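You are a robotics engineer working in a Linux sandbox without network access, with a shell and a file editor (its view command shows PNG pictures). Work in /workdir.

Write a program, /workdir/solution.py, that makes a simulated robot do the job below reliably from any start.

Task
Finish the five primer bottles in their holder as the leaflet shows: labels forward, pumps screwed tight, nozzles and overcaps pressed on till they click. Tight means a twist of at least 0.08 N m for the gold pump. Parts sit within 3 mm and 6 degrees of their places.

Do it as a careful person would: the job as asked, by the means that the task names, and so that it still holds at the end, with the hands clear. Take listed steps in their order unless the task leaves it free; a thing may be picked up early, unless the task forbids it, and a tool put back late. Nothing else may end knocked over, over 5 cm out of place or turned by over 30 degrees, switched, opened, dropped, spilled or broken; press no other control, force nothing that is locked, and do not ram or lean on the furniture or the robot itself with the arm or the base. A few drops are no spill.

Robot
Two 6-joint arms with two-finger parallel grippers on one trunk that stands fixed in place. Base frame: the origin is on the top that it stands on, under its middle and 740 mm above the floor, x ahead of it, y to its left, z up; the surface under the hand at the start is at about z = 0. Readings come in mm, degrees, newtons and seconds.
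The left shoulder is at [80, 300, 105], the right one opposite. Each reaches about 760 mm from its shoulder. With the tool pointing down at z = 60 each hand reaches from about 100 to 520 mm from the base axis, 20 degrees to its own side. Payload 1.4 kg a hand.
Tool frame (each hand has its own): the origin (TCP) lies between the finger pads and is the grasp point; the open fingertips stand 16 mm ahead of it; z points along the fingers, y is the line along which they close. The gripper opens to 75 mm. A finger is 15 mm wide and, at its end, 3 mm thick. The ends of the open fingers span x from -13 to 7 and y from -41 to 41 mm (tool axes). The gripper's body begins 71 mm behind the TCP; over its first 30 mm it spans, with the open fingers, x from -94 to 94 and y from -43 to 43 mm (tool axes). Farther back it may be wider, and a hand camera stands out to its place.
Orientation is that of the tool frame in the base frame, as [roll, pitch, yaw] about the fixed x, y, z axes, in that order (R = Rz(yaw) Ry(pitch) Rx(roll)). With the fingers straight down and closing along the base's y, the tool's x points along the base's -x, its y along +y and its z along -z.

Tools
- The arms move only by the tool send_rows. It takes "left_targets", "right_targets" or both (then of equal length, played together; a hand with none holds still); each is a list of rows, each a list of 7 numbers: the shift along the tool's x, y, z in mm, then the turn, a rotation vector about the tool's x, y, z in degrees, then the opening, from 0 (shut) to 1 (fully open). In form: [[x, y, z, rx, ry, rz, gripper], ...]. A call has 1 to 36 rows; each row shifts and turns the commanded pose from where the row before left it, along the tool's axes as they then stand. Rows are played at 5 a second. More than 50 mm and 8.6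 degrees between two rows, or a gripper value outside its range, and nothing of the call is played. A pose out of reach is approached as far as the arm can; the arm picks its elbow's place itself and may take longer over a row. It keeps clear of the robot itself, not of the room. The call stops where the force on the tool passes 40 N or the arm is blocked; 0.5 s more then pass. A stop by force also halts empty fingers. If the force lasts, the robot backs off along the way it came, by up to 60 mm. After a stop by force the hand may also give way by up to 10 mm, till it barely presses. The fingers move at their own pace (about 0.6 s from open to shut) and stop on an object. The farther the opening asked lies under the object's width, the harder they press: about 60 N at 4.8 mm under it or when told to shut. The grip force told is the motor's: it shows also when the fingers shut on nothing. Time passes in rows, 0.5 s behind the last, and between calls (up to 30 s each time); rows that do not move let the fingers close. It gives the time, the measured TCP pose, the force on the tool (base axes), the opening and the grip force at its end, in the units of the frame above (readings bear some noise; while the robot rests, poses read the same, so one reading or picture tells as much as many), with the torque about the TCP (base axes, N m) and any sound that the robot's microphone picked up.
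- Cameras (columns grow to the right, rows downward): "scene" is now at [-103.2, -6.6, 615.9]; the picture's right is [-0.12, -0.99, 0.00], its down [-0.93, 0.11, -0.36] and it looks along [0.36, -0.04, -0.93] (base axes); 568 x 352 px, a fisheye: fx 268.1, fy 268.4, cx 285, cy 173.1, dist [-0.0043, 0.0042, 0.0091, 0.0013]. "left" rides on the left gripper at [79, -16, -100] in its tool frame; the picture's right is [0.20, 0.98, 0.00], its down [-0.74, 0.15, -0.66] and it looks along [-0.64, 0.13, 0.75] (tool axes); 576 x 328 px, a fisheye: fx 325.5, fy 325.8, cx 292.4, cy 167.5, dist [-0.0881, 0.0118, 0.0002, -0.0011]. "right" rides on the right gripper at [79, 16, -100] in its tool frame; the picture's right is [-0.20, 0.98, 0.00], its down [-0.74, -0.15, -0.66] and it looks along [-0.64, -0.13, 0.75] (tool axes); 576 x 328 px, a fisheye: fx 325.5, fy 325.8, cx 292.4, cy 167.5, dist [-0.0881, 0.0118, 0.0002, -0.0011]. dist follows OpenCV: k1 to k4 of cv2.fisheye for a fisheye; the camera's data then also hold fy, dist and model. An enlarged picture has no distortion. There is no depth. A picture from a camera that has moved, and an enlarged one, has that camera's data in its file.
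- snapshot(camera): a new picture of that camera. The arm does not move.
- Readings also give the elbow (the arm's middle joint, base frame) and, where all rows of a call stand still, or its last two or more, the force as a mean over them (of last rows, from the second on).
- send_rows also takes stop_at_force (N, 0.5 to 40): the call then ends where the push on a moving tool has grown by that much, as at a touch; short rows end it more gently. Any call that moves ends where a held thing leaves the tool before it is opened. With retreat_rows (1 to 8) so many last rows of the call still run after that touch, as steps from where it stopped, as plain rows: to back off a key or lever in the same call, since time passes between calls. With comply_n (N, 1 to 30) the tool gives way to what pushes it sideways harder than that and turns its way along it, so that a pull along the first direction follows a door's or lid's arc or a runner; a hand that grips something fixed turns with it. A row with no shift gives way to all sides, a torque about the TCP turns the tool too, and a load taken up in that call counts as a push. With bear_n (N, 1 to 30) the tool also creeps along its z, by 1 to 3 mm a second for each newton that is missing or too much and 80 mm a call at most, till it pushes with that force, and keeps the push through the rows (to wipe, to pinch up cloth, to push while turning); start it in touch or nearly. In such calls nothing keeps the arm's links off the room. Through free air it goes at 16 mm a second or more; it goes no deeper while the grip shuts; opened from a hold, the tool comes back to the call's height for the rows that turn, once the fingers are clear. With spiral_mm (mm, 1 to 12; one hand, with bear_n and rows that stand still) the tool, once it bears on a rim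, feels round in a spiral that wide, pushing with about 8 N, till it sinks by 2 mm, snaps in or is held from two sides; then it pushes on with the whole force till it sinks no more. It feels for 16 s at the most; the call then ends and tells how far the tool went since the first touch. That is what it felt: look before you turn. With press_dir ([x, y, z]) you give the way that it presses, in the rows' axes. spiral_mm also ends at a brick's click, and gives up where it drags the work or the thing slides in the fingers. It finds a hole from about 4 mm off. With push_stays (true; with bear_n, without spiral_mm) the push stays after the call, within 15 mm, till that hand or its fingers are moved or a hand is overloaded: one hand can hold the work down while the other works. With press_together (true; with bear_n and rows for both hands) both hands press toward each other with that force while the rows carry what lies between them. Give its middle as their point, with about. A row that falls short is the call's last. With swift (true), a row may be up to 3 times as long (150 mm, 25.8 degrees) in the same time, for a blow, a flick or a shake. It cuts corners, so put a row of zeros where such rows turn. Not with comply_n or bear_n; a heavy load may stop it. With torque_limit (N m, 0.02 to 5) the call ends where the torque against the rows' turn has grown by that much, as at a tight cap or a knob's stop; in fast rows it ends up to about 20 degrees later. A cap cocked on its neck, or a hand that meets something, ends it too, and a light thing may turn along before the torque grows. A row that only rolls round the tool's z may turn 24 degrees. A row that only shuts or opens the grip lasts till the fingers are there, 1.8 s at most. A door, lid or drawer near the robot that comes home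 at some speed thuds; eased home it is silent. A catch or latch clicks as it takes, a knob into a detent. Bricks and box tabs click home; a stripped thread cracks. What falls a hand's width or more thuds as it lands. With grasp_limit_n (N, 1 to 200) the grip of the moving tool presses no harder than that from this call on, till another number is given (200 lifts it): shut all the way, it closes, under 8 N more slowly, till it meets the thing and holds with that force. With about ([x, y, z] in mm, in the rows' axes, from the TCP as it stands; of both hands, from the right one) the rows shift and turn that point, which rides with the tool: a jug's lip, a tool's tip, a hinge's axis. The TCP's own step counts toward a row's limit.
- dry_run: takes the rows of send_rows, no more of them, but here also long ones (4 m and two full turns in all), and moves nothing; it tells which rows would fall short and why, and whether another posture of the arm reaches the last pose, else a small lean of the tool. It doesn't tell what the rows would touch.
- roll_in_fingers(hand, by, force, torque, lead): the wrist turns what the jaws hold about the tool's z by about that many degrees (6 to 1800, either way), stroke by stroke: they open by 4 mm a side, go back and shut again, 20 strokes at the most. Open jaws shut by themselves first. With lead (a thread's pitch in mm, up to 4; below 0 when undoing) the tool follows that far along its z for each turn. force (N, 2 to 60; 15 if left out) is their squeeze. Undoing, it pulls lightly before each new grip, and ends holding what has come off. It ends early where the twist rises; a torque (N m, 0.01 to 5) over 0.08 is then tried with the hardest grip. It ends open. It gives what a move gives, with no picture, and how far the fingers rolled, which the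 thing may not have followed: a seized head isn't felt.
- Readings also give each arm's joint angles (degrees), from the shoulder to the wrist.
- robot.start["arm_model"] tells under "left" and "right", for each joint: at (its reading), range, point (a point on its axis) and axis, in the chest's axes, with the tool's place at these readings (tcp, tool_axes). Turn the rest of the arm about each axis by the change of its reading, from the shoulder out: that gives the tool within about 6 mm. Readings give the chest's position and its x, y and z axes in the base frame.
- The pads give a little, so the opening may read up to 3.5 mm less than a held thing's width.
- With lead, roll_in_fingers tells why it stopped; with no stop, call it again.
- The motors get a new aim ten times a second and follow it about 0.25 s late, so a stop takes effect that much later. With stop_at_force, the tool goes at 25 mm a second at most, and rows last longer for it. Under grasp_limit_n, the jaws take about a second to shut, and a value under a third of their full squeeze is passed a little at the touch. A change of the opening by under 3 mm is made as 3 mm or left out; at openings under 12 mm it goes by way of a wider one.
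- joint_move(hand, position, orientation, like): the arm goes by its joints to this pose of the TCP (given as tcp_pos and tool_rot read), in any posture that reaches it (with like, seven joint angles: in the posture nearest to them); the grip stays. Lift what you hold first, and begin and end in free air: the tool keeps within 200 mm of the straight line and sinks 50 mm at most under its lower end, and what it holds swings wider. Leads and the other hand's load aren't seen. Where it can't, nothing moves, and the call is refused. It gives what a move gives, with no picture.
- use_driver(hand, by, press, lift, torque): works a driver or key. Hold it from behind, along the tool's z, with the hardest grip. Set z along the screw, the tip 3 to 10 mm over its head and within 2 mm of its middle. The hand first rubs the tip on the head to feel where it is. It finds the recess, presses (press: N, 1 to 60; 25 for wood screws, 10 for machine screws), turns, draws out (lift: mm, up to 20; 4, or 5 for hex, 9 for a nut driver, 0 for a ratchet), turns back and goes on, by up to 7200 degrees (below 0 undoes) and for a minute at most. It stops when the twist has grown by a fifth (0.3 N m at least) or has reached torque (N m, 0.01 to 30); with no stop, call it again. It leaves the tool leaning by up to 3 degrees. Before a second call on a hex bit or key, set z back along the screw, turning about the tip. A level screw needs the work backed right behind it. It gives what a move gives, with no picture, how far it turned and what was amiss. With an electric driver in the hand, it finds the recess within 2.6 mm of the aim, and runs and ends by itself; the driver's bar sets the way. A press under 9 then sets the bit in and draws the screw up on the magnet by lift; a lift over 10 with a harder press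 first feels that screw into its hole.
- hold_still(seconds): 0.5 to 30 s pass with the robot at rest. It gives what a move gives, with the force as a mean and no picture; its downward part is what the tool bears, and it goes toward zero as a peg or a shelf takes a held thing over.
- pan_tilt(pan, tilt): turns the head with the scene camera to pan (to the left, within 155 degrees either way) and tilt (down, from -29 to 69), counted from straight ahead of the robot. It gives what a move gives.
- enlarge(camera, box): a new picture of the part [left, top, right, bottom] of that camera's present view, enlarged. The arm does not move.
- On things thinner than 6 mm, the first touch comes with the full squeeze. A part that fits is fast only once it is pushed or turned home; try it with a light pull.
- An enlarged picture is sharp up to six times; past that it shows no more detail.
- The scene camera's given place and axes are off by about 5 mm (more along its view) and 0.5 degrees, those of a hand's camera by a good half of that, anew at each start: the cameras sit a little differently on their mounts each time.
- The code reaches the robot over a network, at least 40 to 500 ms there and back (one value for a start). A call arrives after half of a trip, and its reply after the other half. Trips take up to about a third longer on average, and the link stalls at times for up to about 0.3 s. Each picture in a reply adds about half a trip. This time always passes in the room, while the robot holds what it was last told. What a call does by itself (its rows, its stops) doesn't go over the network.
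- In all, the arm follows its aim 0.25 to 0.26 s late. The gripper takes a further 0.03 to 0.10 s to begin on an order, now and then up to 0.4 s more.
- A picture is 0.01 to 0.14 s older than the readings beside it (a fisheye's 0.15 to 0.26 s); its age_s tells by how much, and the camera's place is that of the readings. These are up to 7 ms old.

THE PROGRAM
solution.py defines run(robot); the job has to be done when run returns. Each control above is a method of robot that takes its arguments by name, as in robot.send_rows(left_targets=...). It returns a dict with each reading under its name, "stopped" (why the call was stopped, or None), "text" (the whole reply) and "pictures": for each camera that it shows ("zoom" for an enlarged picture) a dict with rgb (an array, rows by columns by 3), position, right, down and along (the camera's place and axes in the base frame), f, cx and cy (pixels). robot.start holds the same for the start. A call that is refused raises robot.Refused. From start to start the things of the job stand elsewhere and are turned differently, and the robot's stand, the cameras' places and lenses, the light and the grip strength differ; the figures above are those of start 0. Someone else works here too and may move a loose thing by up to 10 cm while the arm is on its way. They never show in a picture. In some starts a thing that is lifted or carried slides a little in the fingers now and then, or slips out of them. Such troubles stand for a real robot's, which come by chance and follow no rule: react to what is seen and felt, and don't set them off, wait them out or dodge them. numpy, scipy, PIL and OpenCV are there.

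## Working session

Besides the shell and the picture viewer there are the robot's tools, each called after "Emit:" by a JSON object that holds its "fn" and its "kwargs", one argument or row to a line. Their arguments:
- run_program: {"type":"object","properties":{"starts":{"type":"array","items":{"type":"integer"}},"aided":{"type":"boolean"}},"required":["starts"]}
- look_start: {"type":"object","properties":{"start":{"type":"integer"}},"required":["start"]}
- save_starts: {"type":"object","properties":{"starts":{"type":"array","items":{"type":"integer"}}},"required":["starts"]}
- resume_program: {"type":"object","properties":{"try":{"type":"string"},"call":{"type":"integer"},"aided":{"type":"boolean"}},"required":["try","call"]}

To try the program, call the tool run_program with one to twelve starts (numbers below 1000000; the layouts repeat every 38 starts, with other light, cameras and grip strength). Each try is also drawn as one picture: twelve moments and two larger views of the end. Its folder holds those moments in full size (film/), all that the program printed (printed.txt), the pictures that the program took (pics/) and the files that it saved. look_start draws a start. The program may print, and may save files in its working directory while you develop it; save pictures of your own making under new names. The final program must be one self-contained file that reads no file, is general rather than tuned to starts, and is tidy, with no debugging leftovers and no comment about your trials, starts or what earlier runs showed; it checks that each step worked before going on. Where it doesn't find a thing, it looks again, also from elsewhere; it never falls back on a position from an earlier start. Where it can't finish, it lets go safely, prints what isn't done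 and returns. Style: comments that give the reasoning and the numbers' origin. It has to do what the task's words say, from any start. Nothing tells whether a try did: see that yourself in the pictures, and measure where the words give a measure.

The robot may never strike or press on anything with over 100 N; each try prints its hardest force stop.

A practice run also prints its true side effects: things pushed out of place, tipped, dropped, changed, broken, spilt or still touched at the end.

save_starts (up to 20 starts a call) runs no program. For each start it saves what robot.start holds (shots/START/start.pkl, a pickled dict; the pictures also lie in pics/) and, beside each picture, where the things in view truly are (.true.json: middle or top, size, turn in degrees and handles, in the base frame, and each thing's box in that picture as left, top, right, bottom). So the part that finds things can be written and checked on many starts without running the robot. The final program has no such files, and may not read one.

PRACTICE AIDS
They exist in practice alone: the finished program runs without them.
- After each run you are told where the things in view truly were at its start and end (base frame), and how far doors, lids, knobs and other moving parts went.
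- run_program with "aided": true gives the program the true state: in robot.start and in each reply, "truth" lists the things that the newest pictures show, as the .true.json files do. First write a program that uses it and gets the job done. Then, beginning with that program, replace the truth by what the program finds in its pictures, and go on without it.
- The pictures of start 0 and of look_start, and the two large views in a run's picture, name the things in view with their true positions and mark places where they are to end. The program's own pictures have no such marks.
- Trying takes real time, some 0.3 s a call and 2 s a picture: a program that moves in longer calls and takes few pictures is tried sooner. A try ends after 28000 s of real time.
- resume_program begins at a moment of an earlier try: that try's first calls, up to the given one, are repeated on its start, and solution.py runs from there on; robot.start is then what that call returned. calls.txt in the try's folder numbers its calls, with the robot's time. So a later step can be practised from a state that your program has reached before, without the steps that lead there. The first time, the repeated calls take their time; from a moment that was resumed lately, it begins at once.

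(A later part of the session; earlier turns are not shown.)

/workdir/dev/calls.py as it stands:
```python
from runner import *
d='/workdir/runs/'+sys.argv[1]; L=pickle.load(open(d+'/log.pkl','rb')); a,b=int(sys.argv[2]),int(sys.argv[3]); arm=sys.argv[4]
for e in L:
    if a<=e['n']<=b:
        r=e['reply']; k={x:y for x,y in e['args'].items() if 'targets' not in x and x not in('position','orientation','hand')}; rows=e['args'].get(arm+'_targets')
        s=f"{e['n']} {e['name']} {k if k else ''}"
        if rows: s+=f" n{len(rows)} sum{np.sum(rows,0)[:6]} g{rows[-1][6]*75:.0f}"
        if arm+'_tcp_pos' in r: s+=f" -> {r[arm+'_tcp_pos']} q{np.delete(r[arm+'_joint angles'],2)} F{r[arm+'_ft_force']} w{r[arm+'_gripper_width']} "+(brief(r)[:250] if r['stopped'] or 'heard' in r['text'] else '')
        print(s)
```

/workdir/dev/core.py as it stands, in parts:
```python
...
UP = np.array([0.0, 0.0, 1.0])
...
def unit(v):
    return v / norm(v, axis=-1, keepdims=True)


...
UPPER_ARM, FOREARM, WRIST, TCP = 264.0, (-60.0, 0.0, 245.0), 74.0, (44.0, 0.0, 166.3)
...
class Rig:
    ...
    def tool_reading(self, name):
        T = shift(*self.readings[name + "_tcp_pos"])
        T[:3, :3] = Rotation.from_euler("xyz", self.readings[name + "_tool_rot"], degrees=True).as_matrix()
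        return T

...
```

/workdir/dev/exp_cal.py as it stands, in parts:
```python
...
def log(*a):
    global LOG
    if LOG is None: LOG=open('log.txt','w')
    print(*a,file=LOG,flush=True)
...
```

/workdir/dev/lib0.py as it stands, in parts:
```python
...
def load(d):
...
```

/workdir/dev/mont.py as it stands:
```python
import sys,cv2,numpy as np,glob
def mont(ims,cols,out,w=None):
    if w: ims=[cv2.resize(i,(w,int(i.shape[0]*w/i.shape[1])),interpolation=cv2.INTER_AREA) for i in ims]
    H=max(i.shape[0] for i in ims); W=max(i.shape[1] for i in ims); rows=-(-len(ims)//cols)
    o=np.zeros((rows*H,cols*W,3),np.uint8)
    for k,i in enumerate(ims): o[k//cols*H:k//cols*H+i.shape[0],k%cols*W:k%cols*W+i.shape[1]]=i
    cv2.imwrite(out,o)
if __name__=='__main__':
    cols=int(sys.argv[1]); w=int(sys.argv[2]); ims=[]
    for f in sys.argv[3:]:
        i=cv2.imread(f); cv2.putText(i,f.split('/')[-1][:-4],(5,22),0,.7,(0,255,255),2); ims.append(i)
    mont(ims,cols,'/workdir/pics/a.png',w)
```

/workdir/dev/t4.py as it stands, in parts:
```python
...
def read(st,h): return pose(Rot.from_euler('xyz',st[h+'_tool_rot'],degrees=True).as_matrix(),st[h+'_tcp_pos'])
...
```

```bash
cd /workdir/dev; python calls.py 039_start8 878 897 left | cut -c1-330; python calls.py 039_start9 772 815 left | cut -c1-250; ls ../runs/039_start8/dbg | awk -F_ '$1>=878 && $1<=918' | tr '\n' ' '; ls ../runs/039_start9/dbg | awk -F_ '$1>=772 && $1<=880' | tr '\n' ' '
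```

```text
878 enlarge {'camera': 'left', 'box': [145, 7, 432, 294]}
879 dry_run  n13 sum[  54.3 -124.   -85.2    0.9   -0.6    1.6] g0
880 send_rows  n13 sum[  46.4 -123.4 -111.2    0.9   -0.6    1.6] g0 -> [300.8, 108.2, 138.3] q[39.1  3.8 96.8 65.8 97.8 26.4] F[1.9, -2.2, 0.9] w14.4 
881 enlarge {'camera': 'left', 'box': [155, 0, 426, 271]}
882 send_rows  n3 sum[ 5.  -1.6 10.3 -0.  -0.5 -1.1] g0 -> [298.0, 107.5, 125.6] q[ 39.5   2.9 100.7  62.4  98.1  27.6] F[2.1, -0.8, -0.8] w14.4 
883 send_rows  n2 sum[-0.9 -0.2 -0.7 -0.1 -0.  -0.1] g0 -> [298.0, 107.6, 125.9] q[ 39.5   2.9 100.6  62.5  98.   27.6] F[-0.4, 1.2, -0.3] w14.4 
884 send_rows  n2 sum[-0.8 -0.2 -0.9 -0.  -0.  -0.1] g0 -> [298.1, 107.5, 126.0] q[ 39.5   2.9 100.6  62.5  98.   27.8] F[0.2, 1.2, -1.1] w14.4 
885 send_rows  n2 sum[-0.7 -0.1 -0.5 -0.1  0.   0.1] g0 -> [299.5, 106.8, 128.6] q[ 39.4   2.9 100.   62.8  98.   27.8] F[-1.4, 1.6, -0.9] w14.4 
886 send_rows  n2 sum[ 1.   0.4  1.  -0.2  0.3  0.1] g0 -> [299.8, 107.2, 128.6] q[ 39.5   2.9 100.   62.7  98.3  27.8] F[-0.4, 0.0, -0.4] w14.4 
887 send_rows  n2 sum[ 1.3  0.   0.9 -0.   0.4  0.1] g0 -> [299.2, 107.2, 127.6] q[ 39.5   3.  100.1  62.8  98.2  27.8] F[1.0, 0.2, 0.2] w14.4 
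888 send_rows  n3 sum[ 4.  -0.2  9.6  0.   0.4  0.1] g0 -> [297.9, 108.8, 122.2] q[ 39.4   2.9 101.5  61.8  98.2  27.8] F[1.5, -2.8, 6.1] w14.4 
889 send_rows  n3 sum[ 2.1 -0.1  9.2  0.  -0.1 -0.1] g0 -> [297.8, 108.2, 121.5] q[ 39.5   2.  102.6  60.6  98.2  27.9] F[0.2, -1.3, 10.9] w14.4 
890 send_rows  n3 sum[ 3.2 -0.7  9.8  0.1  0.   0.1] g0 -> [297.7, 107.7, 121.1] q[ 39.6   1.2 103.7  59.4  98.2  27.8] F[0.0, 0.5, 15.0] w14.4 
891 send_rows  n3 sum[ 3.  -0.3  9.9 -0.  -0.  -0. ] g0 -> [297.1, 107.6, 111.9] q[ 39.6   0.8 106.2  56.8  98.1  27.8] F[-2.5, 0.6, 17.0] w14.6 
892 send_rows  n3 sum[ 3.  -0.2  9.9  0.   0.   0.1] g0 -> [296.8, 107.2, 111.6] q[ 39.7   0.2 107.   56.   98.1  27.8] F[-3.2, 1.9, 20.8] w14.6 
893 send_rows  n3 sum[ 2.9 -0.2  9.9 -0.1 -0.  -0.1] g0 -> [297.1, 107.4, 107.9] q[ 39.6  -0.5 108.6  54.2  98.   27.7] F[-5.0, 3.0, 26.2] w14.6 
894 send_rows  n3 sum[2.8 0.2 9.9 0.  0.  0. ] g0 -> [295.9, 107.5, 104.4] q[ 39.8  -0.6 109.5  53.5  98.   27.7] F[-6.6, 5.4, 30.3] w14.8 stopped=None heard: snap
895 send_rows  n3 sum[-11.9   0.5 -46.7   1.8  -3.1  -0.2] g0 -> [296.4, 108.3, 111.1] q[ 39.5  -1.4 108.9  54.2  97.8  27.4] F[-2.3, 1.7, 3.5] w14.6 
896 send_rows  n2 sum[ 0.  0. -0. -0. -0.  0.] g27 -> [295.2, 108.5, 111.9] q[ 39.5  -1.5 108.8  54.5  97.6  27.3] F[0.1, 0.2, 0.7] w26.8 
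897 send_rows  n4 sum[-10.    0.3 -30.9   0.5  -0.4   0. ] g27 -> [294.2, 109.2, 133.7] q[ 39.7  -1.2 103.4  60.2  97.9  27.3] F[0.0, 0.4, -3.1] w26.8 
772 enlarge {'camera': 'left', 'box': [145, 1, 427, 283]}
773 dry_run  n18 sum[-127.6 -159.2  -68.5    0.8   -1.5  -67.4] g0
774 send_rows  n18 sum[-127.  -158.9  -95.7    0.8   -1.5  -67.4] g0 -> [301.6, 112.6, 138.0] q[ 28.9   4.7  97.   78.9  88.4 104.1] F[0.6, -0.9, 0.5] w14.9 
775 send_rows  n2 sum[-2.9 -0.7  6.3 -0.4 -0.1 -0.6] g0 -> [302.2, 115.7, 131.9] q[ 28.3   4.7  98.4  77.8  88.4 104.1] F[0.2, -0.4, 1.3] w14.9 
776 enlarge {'camera': 'left', 'box': [163, 0, 436, 273]}
777 send_rows  n2 sum[ 1.1 -1.6  7.8 -0.1 -0.7 -1. ] g0 -> [304.4, 114.0, 123.2] q[ 28.8   5.6  99.2  76.6  89.  105.5] F[0.1, 0.4, 1.1] w14.9 
778 send_rows  n2 sum[ 1.7  0.8 -0.4  0.2 -0.   0.2] g0 -> [303.2, 113.3, 123.0] q[ 29.    5.6  99.4  76.6  88.9 105.7] F[0.4, -0.2, 0.4] w14.9 
779 send_rows  n2 sum[ 0.9  0.3 -0.6  0.3  0.   0.2] g0 -> [302.9, 112.5, 121.7] q[ 29.1   5.4  99.9  76.1  88.9 105.8] F[1.5, -0.1, 0.3] w14.9 
780 send_rows  n2 sum[ 0.3  0.  -2.3  0.3 -0.   0.2] g0 -> [302.3, 112.6, 122.8] q[ 29.1   5.2  99.8  76.2  88.9 105.5] F[-0.5, 1.1, -1.0] w14.9 
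781 send_rows  n2 sum[ 0.3 -0.6 -2.   0.3  0.   0. ] g0 -> [302.9, 112.0, 125.1] q[ 29.4   4.9  99.5  76.3  89.3 105.7] F[-0.5, -0.1, -0.9] w14.9 
782 send_rows  n3 sum[-0.3 -0.4 10.2 -0.2  0.2 -0.2] g0 -> [303.6, 112.0, 118.5] q[ 29.4   4.9 101.   74.5  89.3 105.7] F[2.0, -1.1, 2.0] w14.9 
783 send_rows  n3 sum[-0.3  0.1 10.9 -0.1 -0.  -0. ] g0 -> [303.5, 111.2, 118.0] q[ 29.4   4.1 102.1  73.3  89.  105.7] F[1.2, -0.1, 8.5] w14.9 
784 send_rows  n3 sum[-0.1 -0.5  9.5  0.   0.1 -0. ] g0 -> [303.5, 110.0, 115.8] q[ 29.3   3.5 103.5  71.7  88.6 105.6] F[0.7, 0.1, 10.8] w14.9 
785 send_rows  n3 sum[-0.1 -0.1 10.2 -0.  -0.   0.1] g0 -> [303.6, 108.3, 111.9] q[ 29.2   2.9 105.1  69.6  87.9 105.6] F[0.3, 0.3, 15.6] w14.6 
786 send_rows  n3 sum[-0.6 -0.4 10.2 -0.   0.  -0.1] g0 -> [302.9, 106.0, 108.0] q[ 29.3   2.7 106.4  68.1  87.2 105.6] F[-2.7, 2.3, 15.4] w14.6 
787 send_rows  n3 sum[ 0.1  0.1 10.2 -0.  -0.   0.2] g0 -> [302.7, 105.6, 106.6] q[ 29.2   2.3 107.3  67.2  86.9 105.2] F[-2.8, 3.5, 22.7] w14.6 
788 send_rows  n3 sum[-0.6 -0.3 10.2 -0.   0.  -0. ] g0 -> [301.0, 106.3, 102.5] q[ 29.2   2.1 108.4  66.2  86.8 105.1] F[-2.7, 4.1, 26.7] w14.6 
789 send_rows  n3 sum[  8.4   0.6 -48.8   3.4   3.2   0.7] g0 -> [301.5, 105.5, 109.3] q[ 29.    1.2 107.9  66.7  86.4 105. ] F[-0.8, 0.8, 2.1] w14.6 
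790 send_rows  n2 sum[-3.8 -0.6 -5.8 -2.1 -1.9 -0.4] g0 -> [301.4, 109.5, 111.4] q[ 29.    3.3 104.9  70.6  87.5 105.3] F[-0.4, 0.8, -0.7] w14.6 
791 send_rows  n3 sum[-4.3 -1.8 -8.7 -1.8 -2.  -0.5] g0 -> [305.0, 113.8, 119.0] q[ 29.    5.4 100.4  75.2  89.4 105.6] F[-4.3, 1.9, -2.7] w14.6 
792 enlarge {'camera': 'left', 'box': [161, 0, 443, 282]}
793 send_rows  n2 sum[-0.2 -0.3 -0.4 -0.2  4.7  0.3] g0 -> [305.8, 113.2, 119.0] q[ 26.7   5.  101.7  73.7  85.2 103.3] F[0.9, -0.7, 0.5] w14.6 
794 send_rows  n3 sum[-0.6  0.3 -0.9  0.3  5.4  0.8] g0 -> [305.0, 114.2, 119.0] q[ 23.8   4.1 103.9  71.7  80.2  99.8] F[-0.8, -0.4, -1.6] w14.6 
795 send_rows  n2 sum[-0.1 -1.  -1.5  0.1  5.   0.4] g0 -> [305.5, 114.7, 121.5] q[ 20.9   3.7 105.5  70.2  75.   96.5] F[0.6, 0.9, 0.6] w14.6 
796 send_rows  n2 sum[-0.3 -0.9  0.4 -0.2  4.5 -0. ] g0 -> [306.9, 114.7, 122.2] q[ 18.7   3.8 106.8  68.8  70.6  94.3] F[-0.6, -0.1, 0.9] w14.6 
797 send_rows  n2 sum[-0.6  0.1  0.6 -0.5  5.   0.2] g0 -> [306.9, 114.9, 121.9] q[ 16.3   4.8 107.9  68.2  65.6  91.1] F[-0.6, -0.9, 0.9] w14.6 
798 send_rows  n2 sum[-0.8 -0.2 -0.1 -0.   4.6  0. ] g0 -> [307.4, 115.9, 121.1] q[ 14.    5.3 109.5  67.1  61.2  88.9] F[0.8, -0.6, 0.9] w14.6 
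799 send_rows  n2 sum[ 0.2 -0.3 -1.2 -0.3  4.9  0.4] g0 -> [308.6, 115.3, 121.3] q[ 12.1   7.  110.1  66.8  56.5  85.8] F[1.8, 0.7, 1.5] w14.6 
800 send_rows  n2 sum[-0.3  0.6 -2.1  0.1  4.7  0.2] g0 -> [307.8, 117.0, 124.0] q[ 10.    7.7 111.3  66.6  51.8  82.7] F[0.1, -0.2, 1.0] w14.6 
801 send_rows  n2 sum[-0.6 -0.5  0.8 -0.2 -0.1 -0.1] g0 -> [307.4, 116.9, 122.2] q[ 10.1   8.  111.4  66.6  51.8  82.8] F[-1.8, -0.1, 0.5] w14.6 
802 send_rows  n2 sum[ 0.3 -0.6 -0.3  0.1 -0.1  0.1] g0 -> [307.4, 116.9, 122.2] q[ 10.1   8.  111.4  66.6  51.8  82.8] F[-1.9, 0.2, -0.2] w14.6 
803 send_rows  n2 sum[ 0.3 -0.6 -0.3  0.1 -0.1  0.1] g0 -> [308.4, 116.6, 122.3] q[ 10.1   8.2 111.1  66.6  51.8  82.8] F[-0.5, -0.5, -0.6] w14.6 
804 send_rows  n4 sum[-8.4 -0.3 10.8  0.2 -0.1  0.1] g0 -> [310.8, 114.4, 119.9] q[ 10.    8.2 112.2  64.3  50.7  82.8] F[2.3, 0.4, 6.3] w14.6 
805 send_rows  n3 sum[-6.1 -0.2  7.3  0.2  0.   0. ] g0 -> [311.8, 112.4, 120.9] q[  9.8   8.1 113.   63.1  49.1  83. ] F[2.5, 1.7, 11.8] w14.6 
806 send_rows  n3 sum[-6.3 -0.2  8.  -0.   0.  -0.2] g0 -> [314.5, 110.4, 121.7] q[  9.6   8.1 113.7  61.5  47.6  83.7] F[1.4, 2.6, 13.2] w14.6 
807 send_rows  n3 sum[-6.3 -0.1  8.  -0.   0.  -0. ] g0 -> [318.9, 110.2, 119.7] q[  9.1   8.2 114.6  59.   46.5  83.7] F[1.8, 2.6, 16.5] w14.6 
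808 send_rows  n3 sum[-6.3 -0.1  8.  -0.   0.  -0. ] g0 -> [322.0, 104.8, 112.1] q[  9.3   9.5 116.6  54.7  43.7  83.9] F[3.7, 4.2, 14.1] w14.6 
809 send_rows  n3 sum[-5.9  0.1  8.3 -0.1 -0.   0.1] g0 -> [324.7, 106.9, 90.2] q[  9.4  11.4 118.4  50.9  45.9  84.5] F[0.5, 0.1, 10.0] w14.6 
810 send_rows  n2 sum[ 23.6 -18.2 -22.4   4.8   5.5   1.2] g0 -> [326.2, 105.6, 93.9] q[  9.3  11.2 118.2  50.9  45.   84.9] F[-1.5, -0.4, 0.1] w14.6 
811 send_rows  n3 sum[ 1.8  9.6 -6.6 -2.6 -3.2 -0.4] g0 -> [321.8, 111.2, 95.8] q[  9.6  10.2 116.6  54.7  48.9  83.9] F[-2.0, 0.1, -2.0] w14.6 
812 send_rows  n4 sum[ 5.6 15.1 -7.4 -3.9 -2.7 -0.8] g0 -> [319.3, 114.2, 99.8] q[ 10.5   9.7 114.1  58.8  52.6  83.7] F[3.8, -1.6, -2.5] w14.6 
813 send_rows  n2 sum[ 0.  0.  0. -0.  0. -0.] g27 -> [323.1, 113.3, 102.4] q[ 10.5   9.7 113.5  58.5  52.5  83.9] F[5.2, -2.2, -2.2] w26.2 
814 send_rows  n4 sum[ 12.1 -15.5 -19.8   2.9  -1.    1.3] g27 -> [318.5, 114.7, 125.0] q[ 10.6   8.3 109.3  65.5  53.3  83.9] F[1.3, 0.1, -1.6] w26.6 
815 send_rows  n2 sum[-1.3  5.2  1.6 -1.4 -0.6 -0.9] g27 -> [314.3, 115.4, 125.0] q[ 10.8   8.2 109.4  66.8  53.6  84. ] F[1.9, 1.0, 0.0] w26.6 
0878_7.jpg 0881_8.jpg 0881_9.jpg 0900_0.jpg 0913_1.jpg 0917_2.jpg 0917_3.jpg 0772_1.jpg 0776_2.jpg 0776_3.jpg 0792_4.jpg 0792_5.jpg 0822_6.jpg 0822_7.jpg 0825_8.jpg 0825_9.jpg 0828_0.jpg 0828_1.jpg 0852_2.jpg 0852_3.jpg 0876_4.jpg 0876_5.jpg 
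```

```bash
cd /workdir/dev; R=../runs/039_start8/dbg; S=../runs/039_start9/dbg; python mont.py 3 560 $R/0881_9.jpg $R/1161_*.jpg $S/0776_3.jpg $S/0792_4.jpg $S/0852_2.jpg
```

```text
(no output)
```

View /workdir/pics/a.png

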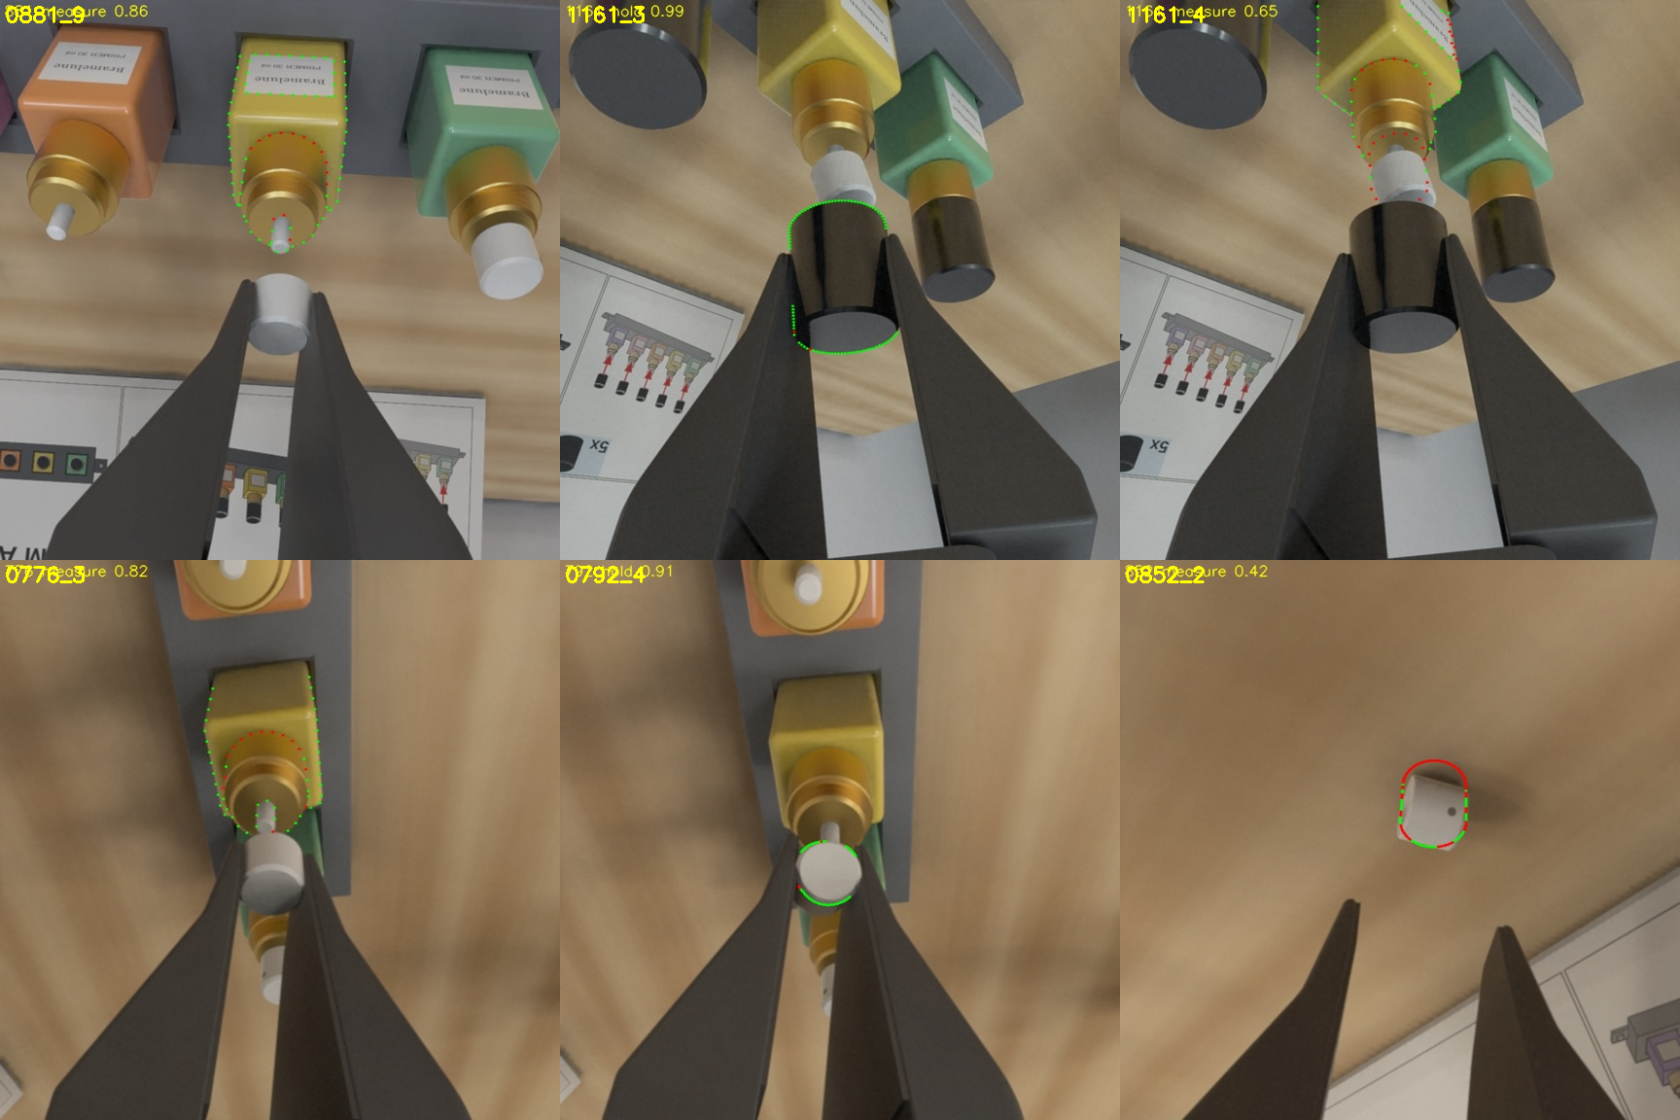

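```bash
cd /workdir/dev; cat > t66.py <<'E'
import re,sys,glob
for kind in ('nozzle','overcap'):
  for d in sorted(glob.glob('/workdir/runs/03[2-9]_*')+glob.glob('/workdir/runs/04*')):
    try: L=open(d+'/log.txt').read()
    except: continue
    for blk in L.split('== [')[1:]:
        h=blk.split('\n')[0]
        if f'] {kind}(' not in h: continue
        P=re.findall(r'\[(\d+)\] push aim (\S+) left (\S+) force (\S+) ?(SNAP)?',blk)
        if P: print(kind[0],d.split('/')[-1].replace('_start','s'),P[0][0],h.split(') ')[1][:9],h.split('-> ')[1][0],' '.join(f'{p[2]}@{float(p[3]):.0f}{"*" if p[4] else ""}' for p in P))
E
python t66.py | cut -c1-170
```

```text
n 033s11 695 l slant15 0 5.6@7 4.1@9 -0.7@16*
n 033s11 722 l slant15 1 7.1@4 6.1@9 0.7@14*
n 033s11 745 l slant15 2 6.9@6 4.5@11 0.8@14*
n 033s11 773 l slant38 3 7.0@2 7.1@6 5.4@10 2.2@14 -2.9@18*
n 033s11 800 l slant7  4 5.7@6 4.0@11 -0.8@15*
n 033s3 832 l slant15 0 6.1@2 3.9@11 -0.2@14*
n 033s3 858 l slant0  1 5.4@2 2.6@7 -1.7@11*
n 033s3 891 l slant15 2 7.0@5 4.4@9 3.2@12 -0.6@16*
n 033s3 917 l slant8  3 5.8@4 4.3@9 1.9@13 -1.4@15*
n 033s3 941 l slant15 4 2.3@0 -7.7@2 -16.3@0 -15.8@1 -15.0@0
n 033s6 1168 r slant30 0 6.2@-0 5.8@7 3.9@4 3.5@8 1.9@11 1.2@13 0.4@14 -0.8@17 -4.8@19*
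n 033s6 1201 r slant15 1 6.6@4 3.9@6 2.7@5 1.3@15 -2.5@15*
n 033s6 1234 r slant15 2 5.7@4 3.9@8 2.6@9 1.4@13 -2.4@16*
n 033s6 1351 l slant38 3 7.6@3 7.0@9 5.3@10 4.5@14 -0.3@18*
n 033s6 1380 r slant0  4 5.6@6 3.3@9 -1.0@12*
n 037s3 721 l slant15 0 7.2@6 3.5@9 -0.7@14*
n 037s3 742 l slant7  1 5.4@8 2.7@12 -1.1@16*
n 037s3 769 l slant15 2 5.4@7 3.0@12 -1.0@15*
n 037s3 798 l slant8  3 5.7@4 3.1@9 -0.8@11*
n 037s3 821 l slant15 4 5.8@3 4.1@7 2.4@11 1.3@11 -2.5@14*
n 037s4 796 l slant15 0 5.7@3 4.1@10 -1.2@11*
n 037s4 824 l slant15 1 6.2@-0 3.7@10 -0.6@14*
n 037s4 852 l slant15 2 7.0@3 4.0@10 0.1@15*
n 037s4 878 l slant15 3 6.2@4 4.5@9 -0.7@8*
n 037s4 910 l slant15 4 6.4@4 4.2@10 2.7@14 -1.6@16*
n 037s5 707 l slant15 0 6.5@5 3.8@5 -0.8@11*
n 037s5 732 l slant15 1 6.3@6 3.2@12 -0.9@14*
n 037s5 759 l slant15 2 7.2@4 5.0@7 3.4@11 -1.3@12*
n 037s5 792 l slant30 3 7.8@4 6.3@6 4.6@9 3.9@13 -0.9@14*
n 037s5 817 r slant7  4 5.4@3 4.0@9 2.0@13 -2.1@17*
n 039s10 960 l slant8  0 6.3@5 3.2@12 -0.8@12*
n 039s10 988 l slant15 1 7.2@4 5.4@7 2.5@13 -1.4@16*
n 039s10 1017 l slant15 2 7.2@4 5.4@7 3.0@10 -1.3@10*
n 039s10 1048 l slant15 3 5.3@2 4.5@8 3.1@9 0.7@12 -3.0@13*
n 039s10 1087 l slant38 4 6.2@4 5.8@6 3.6@10 1.7@10 -2.6@12*
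n 039s12 753 r slant38 0 9.6@2 7.8@5 7.0@7 5.6@13 4.4@14 -1.9@11*
n 039s12 781 r slant22 1 6.9@4 4.6@4 2.4@13 -0.9@16*
n 039s12 812 r slant15 2 6.7@3 3.8@10 2.5@13 -1.3@17*
n 039s12 840 r slant15 3 6.0@5 4.3@9 -1.0@12*
n 039s12 866 r slant15 4 4.7@5 4.1@9 -0.5@13*
n 039s8 863 l slant8  0 4.5@7 -1.1@13*
n 039s8 888 l slant15 1 7.1@6 6.3@11 5.9@15 -3.3@17 -3.6@21 -7.3@26 -10.8@30*
n 039s8 924 l slant0  2 6.5@4 3.9@9 3.0@14 -1.8@17*
n 039s8 950 l slant15 3 7.6@2 5.7@7 4.0@9 2.8@12 -1.4@15*
n 039s8 980 l slant23 4 7.3@5 6.4@8 4.6@10 3.2@13 -0.4@13*
n 039s9 753 l slant15 0 6.9@4 4.1@7 2.6@13 -2.2@15*
n 039s9 782 l slant0  1 6.4@2 5.1@8 2.9@11 -1.0@16 -4.9@15 -6.4@23 -10.5@27 2.1@6 3.1@12 3.9@13 1.9@16 -5.7@14 -27.7@10
o 033s11 827 l slant15 0 15.3@3 4.6@1 0.8@8 -0.9@11*
o 033s11 854 l slant15 1 12.9@0 2.3@1 0.7@8 -0.3@12*
o 033s11 878 l slant8  2 13.3@1 6.2@4 0.1@6 -0.9@10*
o 033s11 909 l slant15 4 14.7@2 5.6@1 1.1@4 0.0@11*
o 033s11 937 r slant45 3 15.3@1 4.9@0 -0.9@2 -1.7@5 -1.9@6 -3.5@8 -4.7@11*
o 033s6 1406 r slant30 0 11.4@1 3.2@1 1.0@3 0.0@6 -1.3@9*
o 033s6 1438 l slant45 2 13.8@1 3.8@2 1.1@8 -0.5@11*
o 033s6 1465 r slant15 3 15.3@2 5.1@3 -1.1@4 -2.7@8*
o 033s6 1494 r slant15 4 14.0@2 3.3@0 0.2@6 -1.2@13*
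o 033s6 1711 r slant15 1 11.9@0 4.3@0 1.5@4 0.9@7 -0.8@11*
o 037s3 848 l slant15 0 11.7@0 3.0@1 0.3@6 -1.0@13*
o 037s3 878 l slant23 1 15.5@1 4.4@1 -0.5@6 -1.9@12*
o 037s3 913 r slant22 2 9.8@1 0.1@3 0.4@4 -1.7@2*
o 037s3 939 l slant45 3 12.5@0 2.5@-1 0.7@7 0.7@8 -0.9@11*
o 037s3 971 r slant30 4 15.6@2 6.6@2 0.3@6 -0.9@9*
o 037s4 932 l slant15 0 12.8@2 3.6@1 0.6@9 -0.8@12*
o 037s4 959 l slant15 1 12.1@2 3.2@1 0.7@9 -0.9@14*
o 037s4 984 l slant8  2 13.6@1 5.4@0 1.1@7 -2.1@12*
o 037s4 1018 r slant30 3 8.2@1 6.8@2 0.9@6 0.2@8 -1.2@9*
o 037s4 1049 r slant22 4 10.6@1 1.5@2 1.0@6 0.3@7 -1.2@9*
o 037s5 843 r slant22 0 11.9@3 4.0@1 0.5@2 -0.1@9 -1.6@10*
o 037s5 868 r slant15 1 13.9@-2 5.6@2 0.5@5 -0.3@8 -1.8@11*
o 037s5 902 r slant15 2 11.2@-2 2.1@1 0.3@6 -1.1@8*
o 037s5 925 r slant15 3 13.3@1 3.7@1 0.4@6 -1.1@10*
o 037s5 948 r slant15 4 14.7@1 5.3@1 0.1@6 -1.6@12*
o 039s10 1115 l slant30 0 14.2@-0 4.1@1 1.0@5 -1.0@10*
o 039s10 1146 l slant15 1 13.3@3 2.3@-1 -0.3@8*
o 039s10 1170 l slant38 2 14.8@2 5.9@2 1.1@6 -0.2@8*
o 039s10 1203 l slant45 3 15.6@3 6.5@2 2.0@4 1.1@8 -0.0@10 -1.5@12*
o 039s10 1232 r slant15 4 15.3@0 5.2@3 -0.1@8 -1.7@10*
o 039s12 892 r slant23 0 14.8@1 4.0@-1 0.3@2 -1.4@10*
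o 039s12 922 r slant15 1 15.2@1 6.4@3 5.2@8 -0.9@6*
o 039s12 950 r slant45 2 12.9@2 6.6@2 1.5@6 1.2@8 -0.0@11*
o 039s12 978 r slant15 3 13.6@2 4.0@1 0.1@8 -1.2@12*
o 039s12 1005 r slant30 4 14.6@0 6.5@3 0.9@6 -0.4@11*
o 039s8 1016 r slant37 0 11.7@0 0.7@2 0.4@4 0.1@9 -1.5@8*
o 039s8 1046 r slant30 2 15.8@-0 5.9@2 0.3@4 -0.2@6 -1.5@8*
o 039s8 1080 r slant15 3 15.1@-1 4.5@1 0.2@7 -1.1@9*
o 039s8 1110 r slant30 4 16.8@1 7.9@3 6.9@9 5.9@12 4.4@13 -3.9@15 -4.9@17*
o 039s8 1164 r slant23 1 12.7@3 2.8@1 0.9@3 0.3@8 -0.5@9 -1.3@13 -2.9@13*
```

```bash
cd /workdir/dev; cat harness.py | head -70
```

```text
"""Development only: logs every call, and reads such logs back."""
import pickle, glob, cv2, numpy as np, traceback, sys, time
class Logged:
    def __init__(s, robot):
        s.robot=robot; s.start=robot.start; s.Refused=robot.Refused; s.log=[]; s.n=0; s.truth={}; s.tag=None
    def __getattr__(s, name):
        f=getattr(s.robot,name)
        def call(**k):
            try: r=f(**k)
            except s.Refused as e:
                s.log.append(dict(n=s.n,name=name,args=k,refused=str(e),reply={},pics={})); raise
            s.n+=1; s.last=r
            s.log.append(dict(n=s.n,name=name,args=k,reply={a:b for a,b in r.items() if a!='pictures'},pics={c:{a:b for a,b in p.items() if a!='rgb'} for c,p in r['pictures'].items()}))
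            return r
        return call
    def save(s, **extra):
        pickle.dump(s.log,open('log.pkl','wb')); pickle.dump(s.start,open('start.pkl','wb'))
        if extra: pickle.dump(extra,open('extra.pkl','wb'))
def load_run(d):
    files=[f for f in sorted(glob.glob(d+'/pics/*.png'),key=lambda f:(int(f.split('/')[-1].split('_')[0]),f)) if '/000_' not in f]
    log=pickle.load(open(d+'/log.pkl','rb')); k=0
    for e in log:
        for c,p in e['pics'].items():
            p['file']=files[k]; k+=1
    return log
def rgb(p): return dict(p,rgb=cv2.imread(p['file'])[:,:,::-1].copy())
def checkpoint(obj,rig,path):
    r=rig.robot; rig.robot=None
    try: pickle.dump(obj,open(path,'wb'))
    finally: rig.robot=r
def record_views(rig,robot):
    """Keep every look (without its pixels) for offline study."""
    import core
    robot.views=[]; old=core.Rig.look
    def look(self,arm,points,*a,**k):
        v=old(self,arm,points,*a,**k); v.n=robot.n; v.name=arm.name if arm else 'scene'; v.tag=getattr(robot,'tag',None)
        robot.views.append(dict(n=v.n,name=v.name,tag=v.tag,pose=v.pose.copy(),wood=self.wood[v.name],tool=arm.pose if arm else None,width=arm.width if arm else None,
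            bodies=[(e.side,e.q,e.foot,e.width,e is not arm) for e in self.arms],rq=arm.read_q if arm else None,play=arm.play.copy() if arm else None))
        return v
    core.Rig.look=look
def load_views(d,pick=lambda r:True):
    import core
    log={e['n']:e for e in load_run(d) if 'refused' not in e}; X=pickle.load(open(d+'/extra.pkl','rb')); out=[]
    for r in X['views']:
        if not pick(r): continue
        parts=[]
        for side,q,foot,w,cam in r['bodies']:
            parts+=[core.Thing('robot',foot@core.forward(side,q),core.hand_pieces(w)+core.CAMERA_PIECES[side]*cam)]+[core.Thing('robot',foot@f,p) for f,p in zip(core.link_poses(side,q),core.LINK_PIECES)]
        v=core.View(rgb(log[r['n']]['pics']['zoom']),r['pose'],r['wood'],parts); v.__dict__.update({k:x for k,x in r.items() if k not in('pose','wood')}); out.append(v)
    return out,X
def truth_of(start):
    """Union of the true things over what is stored for that layout."""
    import json,os
    seen=[]
    def add(L):
        for t in L or []:
            if not any(s['name']==t['name'] and np.linalg.norm(np.subtract(s['centre'],t['centre']))<4 for s in seen): seen.append(t)
    for f in glob.glob(f'/workdir/shots/{start%38}/pics/*.true.json'): add(json.load(open(f))['things'])
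    for f in glob.glob(f'/workdir/runs/00[568]_start{start%38}/log.pkl'):
        for e in pickle.load(open(f,'rb')): add(e['reply'].get('truth'))
    return seen
class Replay:
    """Feeds a program the replies of a logged run."""
    class Refused(Exception): pass
    class End(BaseException): pass
    def __init__(s,d): s.log=load_run(d); s.start=pickle.load(open(d+'/start.pkl','rb')); s.i=0
    def __getattr__(s,name):
        def call(**k):
            if s.i>=len(s.log): raise Replay.End('log ended')
            e=s.log[s.i]
```

```bash
cd /workdir/dev; cat > t67.py <<'E'
from runner import *
import re
# lateral drift of the read TCP during nozzle and overcap pushes, in (tool x, tool y) seen from above
for kind in ('nozzle',):
  for d in sorted(glob.glob('/workdir/runs/03[3-9]_*')):
    try: L=open(d+'/log.txt').read(); G={e['n']:e for e in pickle.load(open(d+'/log.pkl','rb')) if 'refused' not in e}
    except: continue
    for blk in L.split('== [')[1:]:
        h=blk.split('\n')[0]
        if f'] {kind}(' not in h: continue
        P=re.findall(r'\[(\d+)\] push aim (\S+) left (\S+) force (\S+) ?(SNAP)?',blk)
        if not P: continue
        a={'l':'left','r':'right'}[h.split(') ')[1][0]]; n=int(P[0][0]); k=n-1
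        while a+'_tcp_pos' not in G[k]['reply']: k-=1
        r=G[k]['reply']; R=Rotation.from_euler('xyz',r[a+'_tool_rot'],degrees=True).as_matrix(); y=unit(R[:,1]*(1,1,0)); x=np.cross(UP,y)
        ds=[np.subtract(G[int(p[0])]['reply'][a+'_tcp_pos'],r[a+'_tcp_pos']) for p in P[:6]]
        m=re.findall(r'measure stack score (\S+) seen \S+ moved \[(.*?)\]',blk)
        print(d.split('/')[-1].replace('_start','s'),n,h.split(') ')[1][:9],' '.join(f'({v@x:.1f},{v@y:.1f})' for v in ds),'|',m[0][0],m[0][1].split()[2])
E
python t67.py
```

```text
033s11 695 l slant15 (-0.4,-0.5) (-2.4,-0.2) (-2.4,0.1) | 0.82 1.
033s11 722 l slant15 (0.4,-0.7) (-2.5,-0.2) (-3.3,0.3) | 0.87 0.7
033s11 745 l slant15 (-0.8,0.2) (-1.3,0.4) (-2.6,0.8) | 0.78 0.4
033s11 773 l slant38 (-2.0,0.3) (-8.4,0.9) (-9.5,2.0) (-11.9,1.6) (-14.5,1.4) | 0.78 0.7
033s11 800 l slant7  (3.0,-1.5) (5.3,-1.6) (6.3,-1.6) | 0.75 0.9
033s3 832 l slant15 (-1.9,0.6) (-3.7,0.5) (-4.3,-0.2) | 0.84 0.9
033s3 858 l slant0  (0.3,-0.7) (1.3,-1.2) (2.2,-1.0) | 0.83 1.2
033s3 891 l slant15 (-0.7,0.1) (-0.8,0.7) (-0.7,-0.2) (-0.9,0.0) | 0.85 0.3
033s3 917 l slant8  (1.6,0.1) (4.3,1.7) (5.7,2.0) (5.9,2.6) | 0.76 0.7
033s3 941 l slant15 (-0.7,-0.3) (-0.2,0.4) (-0.6,0.2) (-0.3,0.0) (-0.4,-0.3) | 0.06 -0.2
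033s6 1168 r slant30 (-2.5,1.2) (-4.7,2.2) (-8.2,2.3) (-7.9,1.8) (-8.2,1.8) (-8.6,1.9) | 0.76 1.
033s6 1201 r slant15 (-3.0,-0.0) (-3.0,0.8) (-3.5,1.2) (-3.7,1.2) (-4.1,0.7) | 0.76 0.5
033s6 1234 r slant15 (-2.9,0.0) (-3.0,-0.0) (-3.6,0.7) (-4.2,1.4) (-4.5,1.5) | 0.81 1.
033s6 1351 l slant38 (-3.1,-1.0) (-7.2,-2.8) (-8.0,-2.7) (-9.1,-3.0) (-12.1,-2.4) | 0.79 1.1
033s6 1380 r slant0  (0.3,0.8) (1.1,0.8) (1.9,1.1) | 0.71 0.3
037s3 721 l slant15 (-0.8,-0.2) (-1.2,0.5) (-0.9,0.5) | 0.88 0.9
037s3 742 l slant7  (3.1,2.1) (6.4,3.6) (6.0,3.7) | 0.78 0.9
037s3 769 l slant15 (-2.4,0.2) (-2.3,-0.1) (-2.9,-0.8) | 0.84 0.4
037s3 798 l slant8  (-0.1,1.1) (1.7,1.9) (3.8,3.3) | 0.74 0.4
037s3 821 l slant15 (-1.7,-0.4) (-1.5,-0.0) (-1.6,0.0) (-2.5,-0.2) (-2.5,-0.4) | 0.75 1.3
037s4 796 l slant15 (-0.9,-0.7) (-1.5,-0.0) (-2.5,-0.3) | 0.82 0.8
037s4 824 l slant15 (-2.8,-0.3) (-3.8,1.6) (-3.8,1.2) | 0.83 0.7
037s4 852 l slant15 (-0.7,-0.6) (-1.0,-0.5) (-3.3,-0.6) | 0.89 0.5
037s4 878 l slant15 (-1.5,-0.9) (-0.7,-0.5) (-1.1,-1.0) | 0.84 0.5
037s4 910 l slant15 (-1.2,-1.0) (-1.4,-1.1) (-1.1,-2.0) (-2.0,-2.3) | 0.58 0.6
037s5 707 l slant15 (-0.9,-1.0) (-0.6,-1.1) (-1.5,-0.4) | 0.84 1.
037s5 732 l slant15 (-1.5,-0.1) (-1.6,-0.5) (-2.0,-1.2) | 0.78 0.2
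037s5 759 l slant15 (-1.4,-0.4) (-1.9,-1.4) (-1.8,-1.8) (-2.2,-1.4) | 0.78 1.2
037s5 792 l slant30 (-0.9,1.3) (-2.5,1.4) (-6.4,2.4) (-6.5,2.1) (-7.9,2.0) | 0.81 0.8
037s5 817 r slant7  (-1.1,-0.2) (-1.1,0.1) (-1.1,-0.1) (-0.9,-0.8) | 0.83 0.7
039s10 960 l slant8  (-0.9,0.5) (-0.8,1.2) (-0.7,0.8) | 0.84 0.9
039s10 988 l slant15 (-0.4,-1.8) (-0.3,-1.4) (-0.4,-1.6) (-0.6,-1.6) | 0.85 0.9
039s10 1017 l slant15 (-2.1,2.0) (-2.8,1.2) (-3.0,1.1) (-3.6,0.9) | 0.77 1.2
039s10 1048 l slant15 (-0.5,-0.4) (-0.4,-1.3) (-0.5,-1.1) (-0.8,-1.6) (-2.1,-2.2) | 0.78 1.4
039s10 1087 l slant38 (-4.5,1.3) (-7.6,1.4) (-8.0,1.9) (-9.6,1.2) (-10.4,0.0) | 0.68 1.1
039s12 753 r slant38 (-3.1,-1.0) (-10.1,-1.9) (-10.9,-2.7) (-12.5,-1.7) (-14.4,-2.3) (-19.4,-3.3) | 0.79 0.
039s12 781 r slant22 (-1.1,-0.9) (-2.0,-0.1) (-2.0,-0.9) (-2.3,-1.7) | 0.90 0.6
039s12 812 r slant15 (-1.4,-0.5) (-1.4,0.2) (-1.9,0.5) (-3.3,0.1) | 0.83 0.6
039s12 840 r slant15 (-0.5,0.2) (-1.0,0.8) (-1.8,0.1) | 0.83 0.6
039s12 866 r slant15 (-1.0,0.3) (-1.3,0.3) (-3.0,-0.6) | 0.82 0.9
039s8 863 l slant8  (-0.6,0.3) (-0.6,0.6) | 0.84 0.6
039s8 888 l slant15 (1.6,1.3) (1.6,0.7) (1.6,0.2) (2.1,0.0) (2.4,-0.4) (2.1,-0.2) | 0.86 0.6
039s8 924 l slant0  (0.0,-1.6) (0.6,-1.1) (2.7,-2.0) (5.4,-2.4) | 0.74 1.
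039s8 950 l slant15 (0.8,-0.4) (4.4,0.4) (5.7,0.8) (5.4,1.1) (5.8,1.6) | 0.80 0.3
039s8 980 l slant23 (-0.5,0.2) (-2.5,0.7) (-2.7,1.1) (-4.6,0.7) (-5.5,-0.2) | 0.67 0.3
039s9 753 l slant15 (-0.2,-0.5) (-0.7,0.7) (-0.8,0.6) (-3.1,1.1) | 0.88 0.4
039s9 782 l slant0  (-0.2,-0.7) (0.6,-0.8) (1.8,-1.1) (3.4,-1.6) (5.8,-1.4) (6.3,-1.3) | 0.82 1.1
```

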